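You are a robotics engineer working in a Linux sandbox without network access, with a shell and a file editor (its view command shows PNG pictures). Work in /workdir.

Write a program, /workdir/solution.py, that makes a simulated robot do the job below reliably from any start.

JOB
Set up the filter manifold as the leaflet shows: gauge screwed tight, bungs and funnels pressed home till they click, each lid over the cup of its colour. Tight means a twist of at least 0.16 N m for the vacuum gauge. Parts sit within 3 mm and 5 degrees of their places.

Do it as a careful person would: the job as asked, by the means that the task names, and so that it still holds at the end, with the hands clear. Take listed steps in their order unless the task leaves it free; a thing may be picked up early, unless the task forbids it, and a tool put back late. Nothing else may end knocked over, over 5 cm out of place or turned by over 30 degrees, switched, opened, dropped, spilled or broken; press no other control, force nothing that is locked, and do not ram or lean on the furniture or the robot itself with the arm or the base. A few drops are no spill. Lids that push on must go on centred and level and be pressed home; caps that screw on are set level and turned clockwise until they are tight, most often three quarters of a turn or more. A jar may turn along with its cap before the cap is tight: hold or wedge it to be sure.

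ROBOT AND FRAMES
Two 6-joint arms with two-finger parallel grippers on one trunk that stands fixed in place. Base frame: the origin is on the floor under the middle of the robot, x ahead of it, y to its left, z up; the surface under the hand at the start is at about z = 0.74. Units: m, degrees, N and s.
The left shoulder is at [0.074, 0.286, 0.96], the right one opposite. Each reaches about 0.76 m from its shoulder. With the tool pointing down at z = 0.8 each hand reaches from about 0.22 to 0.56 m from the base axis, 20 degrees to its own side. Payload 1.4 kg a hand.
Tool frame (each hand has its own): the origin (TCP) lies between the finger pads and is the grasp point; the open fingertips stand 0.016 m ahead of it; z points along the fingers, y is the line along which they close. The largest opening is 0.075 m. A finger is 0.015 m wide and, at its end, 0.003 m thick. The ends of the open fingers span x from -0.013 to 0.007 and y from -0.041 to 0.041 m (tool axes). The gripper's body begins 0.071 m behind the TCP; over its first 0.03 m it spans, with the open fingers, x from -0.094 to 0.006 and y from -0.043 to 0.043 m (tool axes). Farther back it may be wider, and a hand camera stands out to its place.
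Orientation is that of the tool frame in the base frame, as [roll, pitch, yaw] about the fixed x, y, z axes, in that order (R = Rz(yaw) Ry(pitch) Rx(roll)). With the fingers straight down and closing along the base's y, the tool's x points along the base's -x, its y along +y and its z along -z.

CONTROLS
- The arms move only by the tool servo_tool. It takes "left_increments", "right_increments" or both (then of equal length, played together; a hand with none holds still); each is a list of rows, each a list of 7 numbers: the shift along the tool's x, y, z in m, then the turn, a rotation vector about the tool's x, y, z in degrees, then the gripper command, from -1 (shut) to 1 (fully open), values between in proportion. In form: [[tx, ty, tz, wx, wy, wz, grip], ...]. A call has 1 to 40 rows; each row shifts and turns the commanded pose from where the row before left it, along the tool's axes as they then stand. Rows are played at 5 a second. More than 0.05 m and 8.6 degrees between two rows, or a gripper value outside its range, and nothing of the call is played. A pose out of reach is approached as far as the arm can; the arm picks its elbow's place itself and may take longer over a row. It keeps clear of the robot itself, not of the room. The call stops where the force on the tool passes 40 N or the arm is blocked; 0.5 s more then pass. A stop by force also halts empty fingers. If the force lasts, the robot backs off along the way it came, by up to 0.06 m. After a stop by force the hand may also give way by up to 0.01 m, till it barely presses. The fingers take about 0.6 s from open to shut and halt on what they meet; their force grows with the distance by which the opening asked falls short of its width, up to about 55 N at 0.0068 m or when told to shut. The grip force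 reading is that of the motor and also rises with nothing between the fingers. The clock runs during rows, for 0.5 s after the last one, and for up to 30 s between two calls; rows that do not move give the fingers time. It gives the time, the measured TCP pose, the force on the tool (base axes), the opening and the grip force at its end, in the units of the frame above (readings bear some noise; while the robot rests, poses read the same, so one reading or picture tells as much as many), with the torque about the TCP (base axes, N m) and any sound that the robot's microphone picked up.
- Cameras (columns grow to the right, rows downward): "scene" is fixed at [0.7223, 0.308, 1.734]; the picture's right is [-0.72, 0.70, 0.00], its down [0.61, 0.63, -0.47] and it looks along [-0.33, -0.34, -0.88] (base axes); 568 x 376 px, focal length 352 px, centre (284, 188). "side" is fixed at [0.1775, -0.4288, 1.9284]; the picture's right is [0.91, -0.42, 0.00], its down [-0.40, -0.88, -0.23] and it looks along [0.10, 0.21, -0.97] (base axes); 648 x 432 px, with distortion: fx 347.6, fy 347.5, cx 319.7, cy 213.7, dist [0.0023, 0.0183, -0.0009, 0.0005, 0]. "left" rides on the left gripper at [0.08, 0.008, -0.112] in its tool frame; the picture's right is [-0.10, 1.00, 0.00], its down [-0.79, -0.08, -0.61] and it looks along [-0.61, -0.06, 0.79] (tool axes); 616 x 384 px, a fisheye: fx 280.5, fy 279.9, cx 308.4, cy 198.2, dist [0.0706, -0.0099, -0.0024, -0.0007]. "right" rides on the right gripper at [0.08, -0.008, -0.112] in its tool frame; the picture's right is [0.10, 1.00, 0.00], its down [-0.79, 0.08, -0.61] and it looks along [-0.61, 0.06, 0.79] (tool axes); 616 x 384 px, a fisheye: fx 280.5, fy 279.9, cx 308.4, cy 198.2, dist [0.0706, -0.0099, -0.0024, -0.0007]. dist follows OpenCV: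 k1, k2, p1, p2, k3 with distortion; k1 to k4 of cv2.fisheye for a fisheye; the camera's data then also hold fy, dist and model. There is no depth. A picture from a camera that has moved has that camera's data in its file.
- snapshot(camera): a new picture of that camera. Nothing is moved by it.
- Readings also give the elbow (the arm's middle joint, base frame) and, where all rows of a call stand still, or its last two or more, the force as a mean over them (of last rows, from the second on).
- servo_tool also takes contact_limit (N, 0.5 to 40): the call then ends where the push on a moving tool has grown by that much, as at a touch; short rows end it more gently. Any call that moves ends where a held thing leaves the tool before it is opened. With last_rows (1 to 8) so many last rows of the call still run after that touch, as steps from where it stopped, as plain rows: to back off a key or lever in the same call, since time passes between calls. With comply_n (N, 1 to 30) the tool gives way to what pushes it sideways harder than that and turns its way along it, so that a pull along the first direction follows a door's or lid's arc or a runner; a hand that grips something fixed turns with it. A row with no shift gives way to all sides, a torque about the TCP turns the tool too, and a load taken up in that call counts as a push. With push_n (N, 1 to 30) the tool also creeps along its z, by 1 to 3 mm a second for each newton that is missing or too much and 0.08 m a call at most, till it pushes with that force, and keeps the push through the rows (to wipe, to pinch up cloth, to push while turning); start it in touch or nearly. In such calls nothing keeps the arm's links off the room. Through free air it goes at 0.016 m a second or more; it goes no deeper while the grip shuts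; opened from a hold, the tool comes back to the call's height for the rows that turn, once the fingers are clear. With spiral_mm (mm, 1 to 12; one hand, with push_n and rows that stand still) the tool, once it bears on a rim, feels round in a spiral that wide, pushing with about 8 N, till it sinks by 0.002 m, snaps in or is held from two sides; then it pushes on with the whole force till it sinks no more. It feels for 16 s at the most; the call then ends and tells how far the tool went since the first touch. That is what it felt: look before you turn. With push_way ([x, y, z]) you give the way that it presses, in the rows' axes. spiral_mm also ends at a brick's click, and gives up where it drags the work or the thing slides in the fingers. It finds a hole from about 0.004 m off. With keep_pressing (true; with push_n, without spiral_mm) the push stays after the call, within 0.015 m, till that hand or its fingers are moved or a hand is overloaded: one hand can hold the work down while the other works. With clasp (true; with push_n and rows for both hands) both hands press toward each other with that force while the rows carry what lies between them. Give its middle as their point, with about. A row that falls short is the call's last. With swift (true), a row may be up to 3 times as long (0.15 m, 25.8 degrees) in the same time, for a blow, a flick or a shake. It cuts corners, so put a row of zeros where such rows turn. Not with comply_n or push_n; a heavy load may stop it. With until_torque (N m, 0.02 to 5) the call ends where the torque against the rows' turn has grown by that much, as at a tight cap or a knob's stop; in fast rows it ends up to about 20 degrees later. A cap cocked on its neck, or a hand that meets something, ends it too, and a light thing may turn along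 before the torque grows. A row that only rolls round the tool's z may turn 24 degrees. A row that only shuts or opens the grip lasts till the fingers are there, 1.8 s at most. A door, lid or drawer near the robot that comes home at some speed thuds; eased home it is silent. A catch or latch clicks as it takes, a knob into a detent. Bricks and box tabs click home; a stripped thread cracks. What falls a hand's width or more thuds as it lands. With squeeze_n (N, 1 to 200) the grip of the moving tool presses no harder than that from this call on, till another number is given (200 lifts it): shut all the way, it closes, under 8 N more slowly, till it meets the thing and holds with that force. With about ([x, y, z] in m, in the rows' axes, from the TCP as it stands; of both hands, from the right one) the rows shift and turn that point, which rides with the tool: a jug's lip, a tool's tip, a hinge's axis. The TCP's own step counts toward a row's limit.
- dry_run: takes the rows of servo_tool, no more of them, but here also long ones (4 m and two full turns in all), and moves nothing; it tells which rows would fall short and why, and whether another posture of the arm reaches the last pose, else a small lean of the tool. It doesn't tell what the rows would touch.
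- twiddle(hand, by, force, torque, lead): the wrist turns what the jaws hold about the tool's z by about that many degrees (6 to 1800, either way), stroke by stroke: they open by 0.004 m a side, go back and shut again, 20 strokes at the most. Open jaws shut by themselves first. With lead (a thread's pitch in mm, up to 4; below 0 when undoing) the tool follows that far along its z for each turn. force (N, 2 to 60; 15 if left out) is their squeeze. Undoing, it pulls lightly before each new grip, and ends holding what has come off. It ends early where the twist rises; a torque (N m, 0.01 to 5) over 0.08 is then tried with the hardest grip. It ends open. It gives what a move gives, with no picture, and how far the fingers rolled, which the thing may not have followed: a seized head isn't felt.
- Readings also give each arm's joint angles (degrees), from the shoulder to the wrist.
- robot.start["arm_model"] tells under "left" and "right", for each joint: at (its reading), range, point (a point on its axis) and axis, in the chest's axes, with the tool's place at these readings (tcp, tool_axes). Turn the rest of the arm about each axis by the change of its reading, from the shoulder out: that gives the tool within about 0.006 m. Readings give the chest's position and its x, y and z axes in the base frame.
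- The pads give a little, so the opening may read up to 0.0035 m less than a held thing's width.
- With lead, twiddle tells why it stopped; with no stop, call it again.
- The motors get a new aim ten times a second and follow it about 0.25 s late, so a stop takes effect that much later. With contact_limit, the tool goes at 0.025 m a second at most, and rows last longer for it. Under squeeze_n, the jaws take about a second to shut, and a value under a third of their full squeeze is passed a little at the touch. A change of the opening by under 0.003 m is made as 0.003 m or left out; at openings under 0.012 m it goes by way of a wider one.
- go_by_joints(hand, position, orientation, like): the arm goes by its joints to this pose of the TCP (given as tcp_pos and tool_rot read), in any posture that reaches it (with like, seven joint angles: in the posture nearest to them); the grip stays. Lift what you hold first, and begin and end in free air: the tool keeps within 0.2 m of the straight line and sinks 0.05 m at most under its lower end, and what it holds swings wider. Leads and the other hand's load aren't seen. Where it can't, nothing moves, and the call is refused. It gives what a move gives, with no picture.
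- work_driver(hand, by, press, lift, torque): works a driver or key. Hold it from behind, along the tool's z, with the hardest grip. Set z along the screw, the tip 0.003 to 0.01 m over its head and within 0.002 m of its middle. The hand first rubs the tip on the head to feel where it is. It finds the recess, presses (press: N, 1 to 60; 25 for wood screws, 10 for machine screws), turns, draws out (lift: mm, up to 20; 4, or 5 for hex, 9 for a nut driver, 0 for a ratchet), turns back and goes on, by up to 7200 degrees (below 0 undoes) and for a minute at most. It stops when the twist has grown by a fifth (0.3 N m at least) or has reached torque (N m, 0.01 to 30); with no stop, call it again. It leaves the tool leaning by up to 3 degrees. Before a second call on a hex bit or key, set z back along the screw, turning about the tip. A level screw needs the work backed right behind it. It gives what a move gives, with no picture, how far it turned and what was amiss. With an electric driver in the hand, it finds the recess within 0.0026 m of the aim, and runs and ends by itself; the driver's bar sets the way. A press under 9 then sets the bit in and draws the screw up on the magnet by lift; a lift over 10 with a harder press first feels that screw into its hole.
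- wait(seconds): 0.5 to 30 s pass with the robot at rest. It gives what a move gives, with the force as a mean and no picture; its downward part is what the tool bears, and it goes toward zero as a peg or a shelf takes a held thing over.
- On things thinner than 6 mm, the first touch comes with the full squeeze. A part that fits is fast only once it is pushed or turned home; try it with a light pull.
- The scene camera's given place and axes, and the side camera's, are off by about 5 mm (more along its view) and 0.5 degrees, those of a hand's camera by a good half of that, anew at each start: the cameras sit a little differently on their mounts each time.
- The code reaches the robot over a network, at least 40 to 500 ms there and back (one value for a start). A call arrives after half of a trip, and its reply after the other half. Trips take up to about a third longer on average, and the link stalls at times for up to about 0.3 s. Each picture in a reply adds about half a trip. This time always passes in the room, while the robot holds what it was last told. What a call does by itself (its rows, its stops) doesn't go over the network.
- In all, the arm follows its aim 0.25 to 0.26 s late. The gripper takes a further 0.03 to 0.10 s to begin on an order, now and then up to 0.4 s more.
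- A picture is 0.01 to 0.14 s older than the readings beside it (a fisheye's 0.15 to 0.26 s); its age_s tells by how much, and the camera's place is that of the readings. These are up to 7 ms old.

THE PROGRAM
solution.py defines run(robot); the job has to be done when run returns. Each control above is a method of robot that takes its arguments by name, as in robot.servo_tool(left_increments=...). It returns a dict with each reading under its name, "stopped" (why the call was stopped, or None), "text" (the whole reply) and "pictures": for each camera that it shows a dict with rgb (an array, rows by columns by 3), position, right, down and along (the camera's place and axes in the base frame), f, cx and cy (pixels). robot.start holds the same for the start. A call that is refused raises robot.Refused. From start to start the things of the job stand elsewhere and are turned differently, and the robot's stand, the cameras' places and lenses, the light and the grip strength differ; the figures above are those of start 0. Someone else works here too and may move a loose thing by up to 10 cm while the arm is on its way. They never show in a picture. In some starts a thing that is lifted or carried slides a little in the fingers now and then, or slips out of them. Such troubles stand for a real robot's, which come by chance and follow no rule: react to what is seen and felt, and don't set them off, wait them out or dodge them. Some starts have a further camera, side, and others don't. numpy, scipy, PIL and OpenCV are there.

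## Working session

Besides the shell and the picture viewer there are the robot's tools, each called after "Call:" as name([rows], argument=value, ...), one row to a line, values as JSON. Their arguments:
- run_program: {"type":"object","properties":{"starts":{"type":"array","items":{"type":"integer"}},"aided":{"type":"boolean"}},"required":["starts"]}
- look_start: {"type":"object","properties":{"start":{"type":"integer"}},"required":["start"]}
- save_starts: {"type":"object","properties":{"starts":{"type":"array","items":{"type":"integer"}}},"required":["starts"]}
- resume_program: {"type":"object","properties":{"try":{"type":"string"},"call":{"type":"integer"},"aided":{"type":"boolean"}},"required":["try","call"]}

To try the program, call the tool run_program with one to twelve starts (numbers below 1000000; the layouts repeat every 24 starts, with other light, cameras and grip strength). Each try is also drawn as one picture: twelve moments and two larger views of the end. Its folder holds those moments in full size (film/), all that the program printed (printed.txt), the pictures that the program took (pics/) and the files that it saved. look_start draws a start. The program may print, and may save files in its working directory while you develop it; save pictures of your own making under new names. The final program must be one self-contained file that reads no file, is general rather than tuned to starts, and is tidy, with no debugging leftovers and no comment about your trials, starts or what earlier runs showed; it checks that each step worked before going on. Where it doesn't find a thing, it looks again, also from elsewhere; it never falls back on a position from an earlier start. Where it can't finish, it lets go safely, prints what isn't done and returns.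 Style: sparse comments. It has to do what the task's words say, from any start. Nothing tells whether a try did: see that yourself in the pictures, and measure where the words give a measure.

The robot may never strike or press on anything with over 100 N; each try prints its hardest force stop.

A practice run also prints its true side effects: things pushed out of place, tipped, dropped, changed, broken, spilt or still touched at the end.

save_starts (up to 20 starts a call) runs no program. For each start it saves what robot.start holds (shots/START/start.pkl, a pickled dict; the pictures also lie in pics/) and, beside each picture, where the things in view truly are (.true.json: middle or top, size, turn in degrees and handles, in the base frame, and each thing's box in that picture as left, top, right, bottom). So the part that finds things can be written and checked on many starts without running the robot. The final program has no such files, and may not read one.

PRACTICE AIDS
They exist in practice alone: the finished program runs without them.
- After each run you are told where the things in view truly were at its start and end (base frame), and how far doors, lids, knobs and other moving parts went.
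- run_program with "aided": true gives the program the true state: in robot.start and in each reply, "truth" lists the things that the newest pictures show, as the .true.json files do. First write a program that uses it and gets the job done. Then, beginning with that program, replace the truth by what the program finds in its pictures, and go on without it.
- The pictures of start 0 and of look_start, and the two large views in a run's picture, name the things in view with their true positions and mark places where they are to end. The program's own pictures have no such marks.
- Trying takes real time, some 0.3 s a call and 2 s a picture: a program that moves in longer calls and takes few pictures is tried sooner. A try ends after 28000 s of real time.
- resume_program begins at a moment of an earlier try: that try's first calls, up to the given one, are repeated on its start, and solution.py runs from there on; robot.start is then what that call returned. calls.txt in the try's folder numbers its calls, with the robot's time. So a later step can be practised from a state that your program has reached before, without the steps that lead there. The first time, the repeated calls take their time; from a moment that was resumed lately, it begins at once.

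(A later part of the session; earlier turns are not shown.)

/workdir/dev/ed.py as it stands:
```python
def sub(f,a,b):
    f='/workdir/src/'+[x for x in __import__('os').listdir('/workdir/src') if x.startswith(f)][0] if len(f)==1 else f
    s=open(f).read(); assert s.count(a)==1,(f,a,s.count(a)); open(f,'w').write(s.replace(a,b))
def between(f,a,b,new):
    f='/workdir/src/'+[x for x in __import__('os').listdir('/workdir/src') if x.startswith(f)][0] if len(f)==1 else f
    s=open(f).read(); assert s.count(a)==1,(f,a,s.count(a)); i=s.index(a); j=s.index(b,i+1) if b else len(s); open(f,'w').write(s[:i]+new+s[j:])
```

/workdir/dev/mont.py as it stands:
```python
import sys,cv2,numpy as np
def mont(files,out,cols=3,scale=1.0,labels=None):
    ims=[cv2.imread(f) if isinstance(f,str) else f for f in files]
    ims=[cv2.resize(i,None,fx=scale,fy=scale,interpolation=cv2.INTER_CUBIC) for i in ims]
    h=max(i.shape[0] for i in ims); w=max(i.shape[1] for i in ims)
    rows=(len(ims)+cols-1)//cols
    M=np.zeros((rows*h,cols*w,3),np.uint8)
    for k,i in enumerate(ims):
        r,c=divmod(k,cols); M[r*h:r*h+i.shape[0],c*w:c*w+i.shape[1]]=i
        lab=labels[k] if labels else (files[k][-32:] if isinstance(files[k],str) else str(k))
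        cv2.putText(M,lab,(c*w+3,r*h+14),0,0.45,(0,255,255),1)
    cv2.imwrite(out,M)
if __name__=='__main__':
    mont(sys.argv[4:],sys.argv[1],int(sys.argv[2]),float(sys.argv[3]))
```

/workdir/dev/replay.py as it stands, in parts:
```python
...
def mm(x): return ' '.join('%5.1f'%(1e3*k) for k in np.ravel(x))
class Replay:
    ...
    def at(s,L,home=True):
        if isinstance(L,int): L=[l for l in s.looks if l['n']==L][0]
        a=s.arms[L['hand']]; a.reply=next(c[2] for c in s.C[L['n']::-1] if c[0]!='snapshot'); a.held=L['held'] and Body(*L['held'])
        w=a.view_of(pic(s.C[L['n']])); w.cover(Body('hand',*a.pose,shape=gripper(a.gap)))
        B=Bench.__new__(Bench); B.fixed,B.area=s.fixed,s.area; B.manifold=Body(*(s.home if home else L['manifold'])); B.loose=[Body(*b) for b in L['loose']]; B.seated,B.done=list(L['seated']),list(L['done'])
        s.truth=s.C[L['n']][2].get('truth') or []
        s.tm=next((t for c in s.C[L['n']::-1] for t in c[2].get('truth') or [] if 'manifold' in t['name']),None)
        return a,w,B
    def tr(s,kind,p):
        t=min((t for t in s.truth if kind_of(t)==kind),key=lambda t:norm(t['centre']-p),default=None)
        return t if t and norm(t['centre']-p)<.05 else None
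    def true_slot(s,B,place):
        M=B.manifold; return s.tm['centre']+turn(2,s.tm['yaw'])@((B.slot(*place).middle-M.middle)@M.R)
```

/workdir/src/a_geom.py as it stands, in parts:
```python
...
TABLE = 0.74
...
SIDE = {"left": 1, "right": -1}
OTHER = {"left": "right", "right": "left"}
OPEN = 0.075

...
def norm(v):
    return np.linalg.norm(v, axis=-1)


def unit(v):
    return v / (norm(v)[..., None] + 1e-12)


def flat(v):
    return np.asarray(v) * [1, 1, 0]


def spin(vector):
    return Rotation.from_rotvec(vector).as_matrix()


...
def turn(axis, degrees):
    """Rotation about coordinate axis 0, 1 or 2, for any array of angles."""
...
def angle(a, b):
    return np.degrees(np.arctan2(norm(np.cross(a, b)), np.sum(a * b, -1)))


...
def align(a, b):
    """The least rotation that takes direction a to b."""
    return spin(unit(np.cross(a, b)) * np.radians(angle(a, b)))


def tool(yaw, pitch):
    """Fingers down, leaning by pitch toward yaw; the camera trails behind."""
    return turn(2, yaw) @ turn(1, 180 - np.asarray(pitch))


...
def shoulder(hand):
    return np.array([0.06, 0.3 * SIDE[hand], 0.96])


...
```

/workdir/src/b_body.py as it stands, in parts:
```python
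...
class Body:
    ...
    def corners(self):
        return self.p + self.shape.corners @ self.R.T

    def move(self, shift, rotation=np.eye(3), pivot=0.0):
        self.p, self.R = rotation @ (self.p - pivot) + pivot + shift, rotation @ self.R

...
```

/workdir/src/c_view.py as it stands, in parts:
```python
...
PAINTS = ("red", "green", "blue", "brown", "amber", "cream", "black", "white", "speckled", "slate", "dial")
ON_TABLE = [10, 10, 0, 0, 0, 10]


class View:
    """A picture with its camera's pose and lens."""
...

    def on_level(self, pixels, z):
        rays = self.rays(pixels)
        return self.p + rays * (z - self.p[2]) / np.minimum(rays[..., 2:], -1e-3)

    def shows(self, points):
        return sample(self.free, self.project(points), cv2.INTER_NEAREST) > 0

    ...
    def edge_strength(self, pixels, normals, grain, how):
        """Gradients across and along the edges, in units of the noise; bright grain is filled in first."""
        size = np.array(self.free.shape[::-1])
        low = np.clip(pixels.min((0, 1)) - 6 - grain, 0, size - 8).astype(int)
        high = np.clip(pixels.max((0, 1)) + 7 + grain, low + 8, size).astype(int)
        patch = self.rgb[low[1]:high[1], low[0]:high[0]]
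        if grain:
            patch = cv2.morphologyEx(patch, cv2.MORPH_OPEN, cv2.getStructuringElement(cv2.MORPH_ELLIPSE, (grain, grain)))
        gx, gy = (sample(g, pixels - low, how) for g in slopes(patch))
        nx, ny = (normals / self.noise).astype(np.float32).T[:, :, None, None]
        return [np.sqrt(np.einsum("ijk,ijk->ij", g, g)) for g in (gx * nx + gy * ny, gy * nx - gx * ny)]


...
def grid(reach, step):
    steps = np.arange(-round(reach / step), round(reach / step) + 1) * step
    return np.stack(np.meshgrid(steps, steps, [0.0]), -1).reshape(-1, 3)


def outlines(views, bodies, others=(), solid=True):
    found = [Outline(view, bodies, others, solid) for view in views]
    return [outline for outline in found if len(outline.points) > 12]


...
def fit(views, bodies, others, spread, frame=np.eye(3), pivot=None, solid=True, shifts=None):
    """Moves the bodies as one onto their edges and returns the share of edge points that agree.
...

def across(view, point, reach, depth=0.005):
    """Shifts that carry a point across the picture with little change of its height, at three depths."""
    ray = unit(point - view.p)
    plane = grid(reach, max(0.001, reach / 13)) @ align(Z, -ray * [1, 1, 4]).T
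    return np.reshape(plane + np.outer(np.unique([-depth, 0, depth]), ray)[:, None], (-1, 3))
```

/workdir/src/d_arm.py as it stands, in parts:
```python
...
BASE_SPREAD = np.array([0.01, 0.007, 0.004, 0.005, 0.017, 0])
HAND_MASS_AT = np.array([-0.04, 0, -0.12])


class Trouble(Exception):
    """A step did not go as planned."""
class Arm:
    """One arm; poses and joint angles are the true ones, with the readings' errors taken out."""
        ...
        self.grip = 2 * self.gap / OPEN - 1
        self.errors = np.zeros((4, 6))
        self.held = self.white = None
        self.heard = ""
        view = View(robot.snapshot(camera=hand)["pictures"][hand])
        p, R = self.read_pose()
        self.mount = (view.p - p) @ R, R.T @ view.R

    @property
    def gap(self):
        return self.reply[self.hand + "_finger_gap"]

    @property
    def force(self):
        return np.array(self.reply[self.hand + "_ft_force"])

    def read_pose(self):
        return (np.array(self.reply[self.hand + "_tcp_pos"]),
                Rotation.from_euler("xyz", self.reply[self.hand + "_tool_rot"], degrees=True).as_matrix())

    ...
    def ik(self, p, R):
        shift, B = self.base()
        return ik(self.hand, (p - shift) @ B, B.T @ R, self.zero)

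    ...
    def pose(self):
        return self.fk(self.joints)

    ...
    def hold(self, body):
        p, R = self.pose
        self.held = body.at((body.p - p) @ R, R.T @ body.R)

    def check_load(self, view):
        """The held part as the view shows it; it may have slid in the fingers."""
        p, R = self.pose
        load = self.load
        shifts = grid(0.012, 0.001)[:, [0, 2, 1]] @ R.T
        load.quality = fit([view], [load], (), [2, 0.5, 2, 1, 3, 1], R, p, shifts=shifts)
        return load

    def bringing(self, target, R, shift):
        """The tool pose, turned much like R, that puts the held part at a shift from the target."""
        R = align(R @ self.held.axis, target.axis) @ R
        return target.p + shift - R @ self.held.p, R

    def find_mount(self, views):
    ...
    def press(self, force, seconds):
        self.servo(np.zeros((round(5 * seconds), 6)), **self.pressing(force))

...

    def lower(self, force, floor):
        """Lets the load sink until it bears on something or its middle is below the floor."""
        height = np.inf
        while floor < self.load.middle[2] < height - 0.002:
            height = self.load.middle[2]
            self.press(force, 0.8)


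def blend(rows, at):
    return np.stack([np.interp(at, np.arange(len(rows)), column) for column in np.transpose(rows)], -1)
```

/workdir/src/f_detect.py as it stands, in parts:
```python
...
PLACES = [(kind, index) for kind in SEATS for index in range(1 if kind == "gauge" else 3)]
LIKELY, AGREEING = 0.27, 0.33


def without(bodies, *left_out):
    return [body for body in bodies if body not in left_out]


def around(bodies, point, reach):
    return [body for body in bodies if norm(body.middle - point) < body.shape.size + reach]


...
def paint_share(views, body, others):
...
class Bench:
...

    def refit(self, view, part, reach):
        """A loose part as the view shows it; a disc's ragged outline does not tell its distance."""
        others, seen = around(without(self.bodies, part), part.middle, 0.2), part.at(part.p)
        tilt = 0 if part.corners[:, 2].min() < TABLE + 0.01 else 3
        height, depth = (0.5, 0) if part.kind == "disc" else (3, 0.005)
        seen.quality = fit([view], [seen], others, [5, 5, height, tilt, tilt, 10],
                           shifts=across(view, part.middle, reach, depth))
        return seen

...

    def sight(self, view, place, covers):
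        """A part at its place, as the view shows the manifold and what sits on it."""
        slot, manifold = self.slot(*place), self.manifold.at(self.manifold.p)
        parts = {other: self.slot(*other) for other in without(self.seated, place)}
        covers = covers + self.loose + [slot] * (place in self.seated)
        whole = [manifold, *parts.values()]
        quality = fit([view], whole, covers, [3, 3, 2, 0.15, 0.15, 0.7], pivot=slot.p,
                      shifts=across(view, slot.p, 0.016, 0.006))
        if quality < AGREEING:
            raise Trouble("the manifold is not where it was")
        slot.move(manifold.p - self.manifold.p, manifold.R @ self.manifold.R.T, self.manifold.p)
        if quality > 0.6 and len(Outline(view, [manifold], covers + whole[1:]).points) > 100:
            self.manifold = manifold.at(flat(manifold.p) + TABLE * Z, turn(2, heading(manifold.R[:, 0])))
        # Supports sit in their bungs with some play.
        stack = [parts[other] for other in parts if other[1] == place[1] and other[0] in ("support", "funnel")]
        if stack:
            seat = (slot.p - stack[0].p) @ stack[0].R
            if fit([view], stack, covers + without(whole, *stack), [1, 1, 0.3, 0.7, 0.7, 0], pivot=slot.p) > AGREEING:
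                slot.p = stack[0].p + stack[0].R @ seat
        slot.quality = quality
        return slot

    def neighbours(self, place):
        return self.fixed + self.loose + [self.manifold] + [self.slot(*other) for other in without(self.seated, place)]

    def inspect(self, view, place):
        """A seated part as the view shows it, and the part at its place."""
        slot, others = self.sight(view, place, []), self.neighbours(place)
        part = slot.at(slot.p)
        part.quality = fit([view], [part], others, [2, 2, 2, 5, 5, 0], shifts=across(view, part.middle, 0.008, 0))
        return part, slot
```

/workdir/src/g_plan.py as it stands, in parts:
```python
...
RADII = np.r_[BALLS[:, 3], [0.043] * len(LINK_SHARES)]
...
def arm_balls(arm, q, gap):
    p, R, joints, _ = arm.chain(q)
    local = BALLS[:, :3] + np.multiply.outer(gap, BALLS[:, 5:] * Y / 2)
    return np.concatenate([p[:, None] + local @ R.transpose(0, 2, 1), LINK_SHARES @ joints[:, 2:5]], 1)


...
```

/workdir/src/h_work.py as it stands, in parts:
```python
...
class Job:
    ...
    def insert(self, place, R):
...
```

View /workdir/view/a.png

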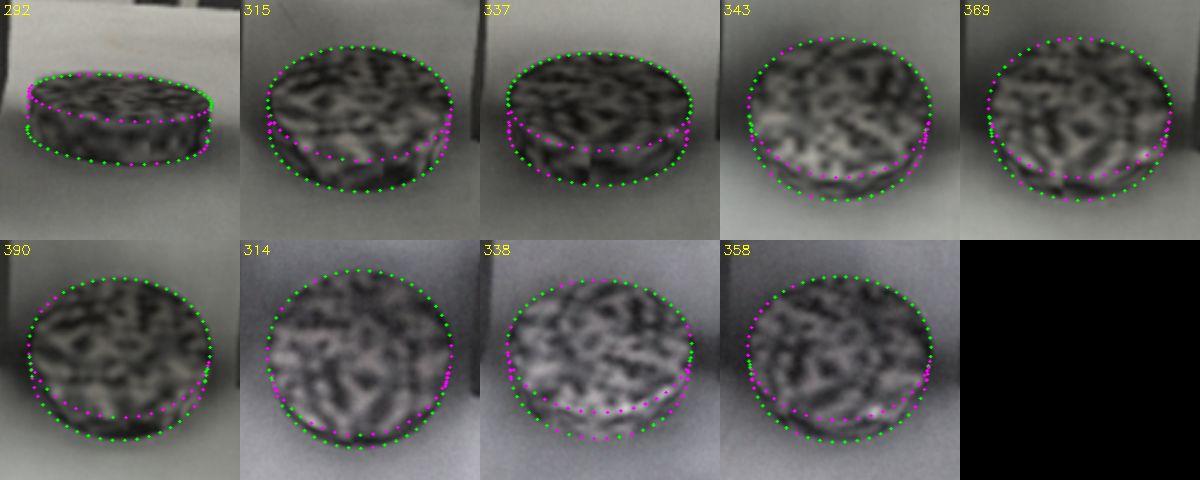

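```bash
cd /workdir/dev; cat simplan.py | cut -c1-220; cat > t36.py <<'E'
from lib import *
a=Arm.__new__(Arm); a.hand='right'; a.errors=np.zeros((4,6)); a.held=None
yaw,pitch,roll=np.reshape(np.meshgrid(np.arange(-30,31,6),np.arange(42,80,2),np.arange(-120,121,6)),(3,-1))
for gap in (0,.015,.03,.05,.075):
    a.reply={'right_finger_gap':gap}; best=None
    for r in np.arange(.68,.76,.004):
        R=tool(yaw,pitch)@turn(2,roll); tip=[.0015,0,.016]-np.sign(R[:,2,1])[:,None]*(gap/2+.0025)*Y
        p=flat(shoulder('right'))+[r,0,.75]-np.einsum('nij,nj->ni',R,tip); q,m=a.ik(p,R); ok=np.nonzero(m>1)[0]
        if not len(ok): break
        B=arm_balls(a,q[ok],gap); s=(B[...,2]-RADII-TABLE)[:,RADII>0].min(1); k=ok[s.argmax()]
        if s.max()>.008: best=(round(r,3),yaw[k],pitch[k],roll[k],round(m[k],1),round(s.max(),4),q[k].round())
    print(gap,best)
E
python t36.py
```

```text
exec(open('/workdir/dev/lib.py').read())
def fake(s):
    B=pickle.load(open(f'/workdir/dev/cal/bench{s}.pkl','rb')); B.seated=[]; B.area=ConvexHull([b.middle[:2] for b in B.loose]+list(B.manifold.corners[:,:2]))
    K=pickle.load(open(f'/workdir/dev/cal/{s}.pkl','rb'))[0]; arms=[]
    for h in SIDE:
        a=Arm.__new__(Arm); a.hand=h; a.errors,a.mount,a.white=K[h]; a.held=None; arms.append(a)
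    return arms,B
if __name__=='__main__':
  for s in map(int,sys.argv[1:]):
    arms,B=fake(s); t=time.time(); out=[]
    now={b:Stop(arms,b,without(B.bodies,b)).costs.min() for b in B.loose}
    for kind in SEATS:
        while B.open_slots(kind):
            goals={i:Stop(arms,B.slot(kind,i),B.bodies,(SEATS[kind][1]-SEATS[kind][0]+5)/1000) for i in B.open_slots(kind)}
            start=max((Stop(arms,b,without(B.bodies,b)) for b in B.loose if b.kind==kind),key=lambda s:s.costs.min() if s.costs.min()<99 else -1)
            i=min((i for i in goals if goals[i].body.colour==start.body.colour),key=lambda i:best_route(start,[],goals[i])[0])
            c,route=find_route(arms,B,start,goals[i])
            txt=''
            for a,b in zip(route,route[1:]):
                k=(a.costs+b.costs).argmin(); txt+=a.hold(k)[0].hand[0]+'%.0f>%.0f'%(angle(a.hold(k)[3][:,2],-Z),angle(b.hold(k)[3][:,2],-Z))
            if c>2.8: out.append('%s:%s=%.1f'%(kind[:3],txt,c)+('[%.1f/%.1f r%.3f]'%(now[start.body],start.costs.min(),min(norm(flat(start.body.middle-shoulder(h))) for h in SIDE)) if start.costs.min()>1.5 else ''))
            B.loose.remove(start.body); B.seated.append((kind,i))
    print(s,'%.0fs'%(time.time()-t),*out,flush=True)
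0 (np.float64(0.756), np.int64(-12), np.int64(62), np.int64(84), np.float64(1.0), np.float64(0.0147), array([ -1.,  94.,  24.,   0., 100.,  89.]))
0.015 (np.float64(0.756), np.int64(-12), np.int64(64), np.int64(84), np.float64(1.8), np.float64(0.0181), array([ -1.,  94.,  25.,  -3., 100.,  89.]))
0.03 (np.float64(0.756), np.int64(-18), np.int64(64), np.int64(90), np.float64(1.4), np.float64(0.0242), array([  0.,  94.,  25.,  -1., 107.,  98.]))
0.05 (np.float64(0.756), np.int64(-18), np.int64(66), np.int64(90), np.float64(2.0), np.float64(0.0301), array([  0.,  93.,  26.,  -4., 107.,  98.]))
0.075 (np.float64(0.756), np.int64(-18), np.int64(68), np.int64(90), np.float64(2.4), np.float64(0.0386), array([  0.,  92.,  27.,  -6., 107.,  97.]))
```

```bash
cd /workdir; cp -r src /tmp/src_c4; python - <<'E'
import sys; sys.path.insert(0,'dev')
from ed import *
sub('a','''OTHER = {"left": "right", "right": "left"}\n''','')
between('c','    def on_level(self','    def shows','')
sub('c','''            patch = cv2.morphologyEx(patch, cv2.MORPH_OPEN, cv2.getStructuringElement(cv2.MORPH_ELLIPSE, (grain, grain)))''','''            kernel = cv2.getStructuringElement(cv2.MORPH_ELLIPSE, (grain, grain))
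            patch = cv2.morphologyEx(patch, cv2.MORPH_OPEN, kernel)''')
between('c','def across(view',None,'''def across(view, point, reach, depths):
    """Shifts that carry a point across the picture with little change of its height, at each depth."""
    ray = unit(point - view.p)
    plane = grid(reach, max(0.001, reach / 13)) @ align(Z, -ray * [1, 1, 4]).T
    return np.reshape(plane + np.outer(depths, ray)[:, None], (-1, 3))


def locate(view, guesses, others, reach, spread, frame=np.eye(3)):
    """The best fit that begins at one of the guesses, or a little nearer or farther; the first is favoured."""
    fits = []
    for guess in guesses:
        for depth in DEPTHS:
            body = guess.at(guess.p)
            body.quality = fit([view], [body], others, spread, frame, shifts=across(view, body.middle, reach, [depth]))
            fits.append(body)
    return max(fits, key=lambda body: body.quality + 0.04 * (body is fits[0]))
''')
sub('c','ON_TABLE = [10, 10, 0, 0, 0, 10]\n','ON_TABLE = [10, 10, 0, 0, 0, 10]\nDEPTHS = (0, -0.007, 0.007)\nLIKELY, AGREEING = 0.27, 0.33\n')
sub('f','LIKELY, AGREEING = 0.27, 0.33\n','')
sub('b','''    @property
    def axis(self):''','''    def tilted(self, axis, degrees):
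        body = self.at(self.p)
        body.move(0, spin(axis * np.radians(degrees)), self.middle)
        return body

    @property
    def axis(self):''')
between('d','    @property\n    def force','    def read_pose','')
between('d','    def check_load(self','    def bringing','''    def check_load(self, view):
        """Follows the held part if the view shows that it has slid in the fingers."""
        if self.gap < EMPTY:
            raise Trouble(f"a {self.held.kind} has slipped out")
        load, R = self.load, self.pose[1]
        seen = locate(view, [load.tilted(R[:, 1], tilt) for tilt in (0, -9, 9)], (), 0.012, [4, 0.5, 4, 1, 3, 1], R)
        still = fit([view], [self.load], (), [0.2] * 6)
        if seen.quality > max(still + 0.15, AGREEING):
            if norm(seen.middle - load.middle) > 0.002 or angle(seen.axis, load.axis) > 2.5:
                self.hold(seen)
        return self.load

''')
sub('d','HAND_MASS_AT = np.array([-0.04, 0, -0.12])\n','HAND_MASS_AT = np.array([-0.04, 0, -0.12])\nEMPTY = 0.008\n')
between('d','    def lower(self','\n\ndef blend','''    def lower(self, force, depth):
        """Sinks by at most this depth and tells whether the hand or its load came to bear on something."""
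        floor, height = self.pose[0][2] - depth, np.inf
        while floor < self.pose[0][2] < height - 0.002:
            height = self.pose[0][2]
            self.press(force, 0.8)
        return self.pose[0][2] > floor
''')
between('f','    def refit(self','    def sight','''    def refit(self, view, part):
        """A loose part as the view shows it."""
        others = around(without(self.bodies, part), part.middle, 0.2)
        tilt = 0 if part.corners[:, 2].min() < TABLE + 0.015 else 3
        return locate(view, [part], others, 0.015, [5, 5, 3, tilt, tilt, 10])

    def review(self, view):
        """Forgets the loose parts that the view should show but doesn't."""
        for part in around(self.loose, view.p, 0.3):
            shown = outlines([view], [part], without(self.bodies, part))
            if shown and len(shown[0].points) > 0.9 * shown[0].possible and self.refit(view, part).quality < AGREEING:
                self.loose.remove(part)

''')
sub('f','shifts=across(view, slot.p, 0.016, 0.006))','shifts=across(view, slot.p, 0.016, DEPTHS))')
between('f','    def inspect(self',None,'''    def inspect(self, view, place):
        """A seated part as the view shows it, and the part as it ought to sit."""
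        slot, others = self.sight(view, place, []), self.neighbours(place)
        part = locate(view, [slot], others, 0.012, [3, 3, 3, 3, 3, 0])
        if part.quality < 0.6:
            leaning = [slot.tilted(axis, 13) for axis in turn(2, np.arange(0, 360, 60))[..., 0]]
            part = locate(view, [slot, *leaning], others, 0.015, [5, 5, 5, 4, 4, 0])
        return part, slot
''')
E
cat > dev/t37.py <<'E'
# inspect on present and absent parts; review false alarms; check_load changes
from replay import *
import collections
res=collections.defaultdict(list)
for run in sys.argv[2:]:
    P=Replay(run)
    for L in P.looks:
        kind,place=L['task'][1],L['task'][3]
        if 'i' in sys.argv[1] and L['task'][2] is None and L['by']!='search':
            a,w,B=P.at(L)
            try: b,s=B.inspect(w,place)
            except Trouble as e: print(run,L['n'],e); continue
            t=P.tr(kind,s.middle); e=(t['centre']-P.true_slot(B,place)) if t else np.ones(3)*(kind!='gauge'); ray=unit(s.middle-w.p); d=b.middle-s.middle
            good=norm(e)<.003 ; ps=paint_share([w],b,B.neighbours(place))
            res['insp',kind,'good' if good else 'off' if norm(e)<.02 else 'gone'].append([b.quality,ps,1e3*d@ray,1e3*norm(np.cross(d,ray)),angle(b.axis,s.axis)])
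        if 'r' in sys.argv[1] and L['by']=='close_on' and L['task'][2] is not None and L['n']-L['task'][0]<=3:
            a,w,B=P.at(L); old=list(B.loose); t0=time.time(); B.review(w); res['review','',''].append([len(old)-len(B.loose),time.time()-t0])
            for b in without(old,*B.loose): B.loose.append(b); print(run,L['n'],'forgot',b.kind,mm(b.middle),'dist %.2f q %.2f'%(norm(b.middle-w.p),B.refit(w,b).quality),(P.tr(b.kind,b.middle) or {}).get('centre'))
        if 'l' in sys.argv[1] and L['by'] in('insert','set_down'):
            a,w,B=P.at(L); b0=a.load; t0=time.time(); b=a.check_load(w); res['load',kind,''].append([time.time()-t0])
            if norm(b.p-b0.p)>1e-6: print(run,L['n'],kind,'slid',mm((b.middle-b0.middle)@a.pose[1]),'%.1f'%angle(b.axis,b0.axis))
for k in sorted(res): r=np.array(res[k]); print(*k,len(r),'min',r.min(0).round(2),'med',np.median(r,0).round(2),'max',r.max(0).round(2))
E
cd dev; export OMP_NUM_THREADS=1 OPENBLAS_NUM_THREADS=1; (python t37.py i 021_start{3,8,13,16} > /tmp/o1 &  python t37.py rl 021_start{3,8,13,16}; wait; cat /tmp/o1)
```

```text
021_start3 154 bung slid  -1.2  -0.1   1.8 0.2
021_start3 206 support slid  -5.8  -0.0  -3.7 0.7
021_start3 208 support slid  -7.9   0.2  -1.2 1.5
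021_start3 297 disc slid  -3.2   0.1   0.4 0.8
021_start3 299 disc slid  -2.3   0.1  -1.2 1.1
021_start3 344 disc slid   5.2  -0.3  -2.6 11.5
021_start8 287 support slid   1.4   0.4  -2.9 0.6
021_start8 289 support slid   1.6   0.3  -3.1 0.5
021_start8 348 disc slid  -1.0   0.1   1.0 2.7
021_start8 350 disc slid   6.0  -0.4  -4.4 8.3
021_start8 484 funnel slid   0.9   0.3  -2.0 0.6
021_start8 486 funnel slid   0.9   0.3  -2.0 0.7
021_start8 529 funnel slid   7.2   0.1  -3.6 0.2
021_start8 533 funnel slid  13.3   0.1  -3.7 0.3
021_start8 618 funnel slid  -2.9   0.4  -3.1 11.8
021_start8 636 funnel slid   0.8   0.2  -3.4 1.4
021_start8 638 funnel slid   0.8   0.2  -3.6 1.5
021_start8 693 funnel slid  -1.1   0.5  -6.0 8.4
021_start13 62 gauge slid  -1.9   1.1  -1.8 0.4
021_start13 64 gauge slid  -1.4   0.8  -3.1 1.0
021_start13 292 support slid  -5.7  -0.6   2.1 12.4
021_start13 302 forgot support 512.8 -792.0 765.1 dist 0.18 q 0.22 [0.504, -0.785, 0.759]
021_start13 336 forgot support 497.3 -779.8 768.0 dist 0.19 q 0.20 [0.504, -0.785, 0.759]
021_start16 206 support slid   7.4   0.0  -9.1 1.0
021_start16 208 support slid   7.6  -0.1  -9.2 0.9
021_start16 261 support slid  -2.2  -0.3  -5.5 0.7
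021_start16 263 support slid  -3.4   0.0  -5.0 1.2
021_start16 321 disc slid   0.9  -0.2   0.5 13.6
021_start16 423 funnel slid  -0.2   0.0  -3.3 2.9
load bung  24 min [0.13] med [0.2] max [0.27]
load disc  18 min [0.11] med [0.15] max [0.16]
load funnel  25 min [0.16] med [0.2] max [0.23]
load gauge  8 min [0.14] med [0.2] max [0.24]
load lid  6 min [0.2] med [0.2] max [0.24]
load support  21 min [0.14] med [0.18] max [0.27]
review   63 min [0.   0.01] med [0.   0.11] max [1.  0.4]
insp bung good 8 min [ 0.76  0.92 -1.64  0.15  0.46] med [ 0.78  0.94 -1.17  0.49  0.8 ] max [0.88 0.97 0.83 0.68 1.42]
insp disc gone 1 min [ 0.51  0.96 -1.4  10.68 13.81] med [ 0.51  0.96 -1.4  10.68 13.81] max [ 0.51  0.96 -1.4  10.68 13.81]
insp disc good 7 min [ 0.67  0.94 -7.46  0.72  0.77] med [ 0.75  0.98 -5.05  1.07  4.08] max [ 0.81  1.   -1.63  2.12  5.01]
insp disc off 1 min [ 0.68  0.88 -3.73  2.63  1.42] med [ 0.68  0.88 -3.73  2.63  1.42] max [ 0.68  0.88 -3.73  2.63  1.42]
insp funnel gone 25 min [  0.25   0.   -12.02  11.3    0.14] med [ 0.31  0.   -5.43 16.46 12.63] max [ 0.4   0.    6.87 19.63 15.71]
insp funnel good 24 min [ 0.69  0.   -2.71  0.13  0.36] med [ 0.83  0.31 -1.68  0.95  0.68] max [ 0.9   0.65 -0.63  1.36  1.25]
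insp gauge good 16 min [ 0.79  0.54 -1.73  0.12  0.22] med [ 0.81  0.71 -0.96  2.42  0.7 ] max [0.92 0.91 3.52 2.77 1.03]
insp lid good 3 min [0.64 1.   0.35 0.18 0.58] med [0.67 1.   0.73 0.36 0.66] max [0.76 1.   0.81 1.47 0.66]
insp support gone 1 min [ 0.23  0.   -2.98 12.73 13.13] med [ 0.23  0.   -2.98 12.73 13.13] max [ 0.23  0.   -2.98 12.73 13.13]
insp support good 8 min [ 0.61  0.89 -0.2   0.24  0.08] med [0.68 0.96 0.79 0.84 1.02] max [0.8  0.97 1.5  1.51 2.61]
```

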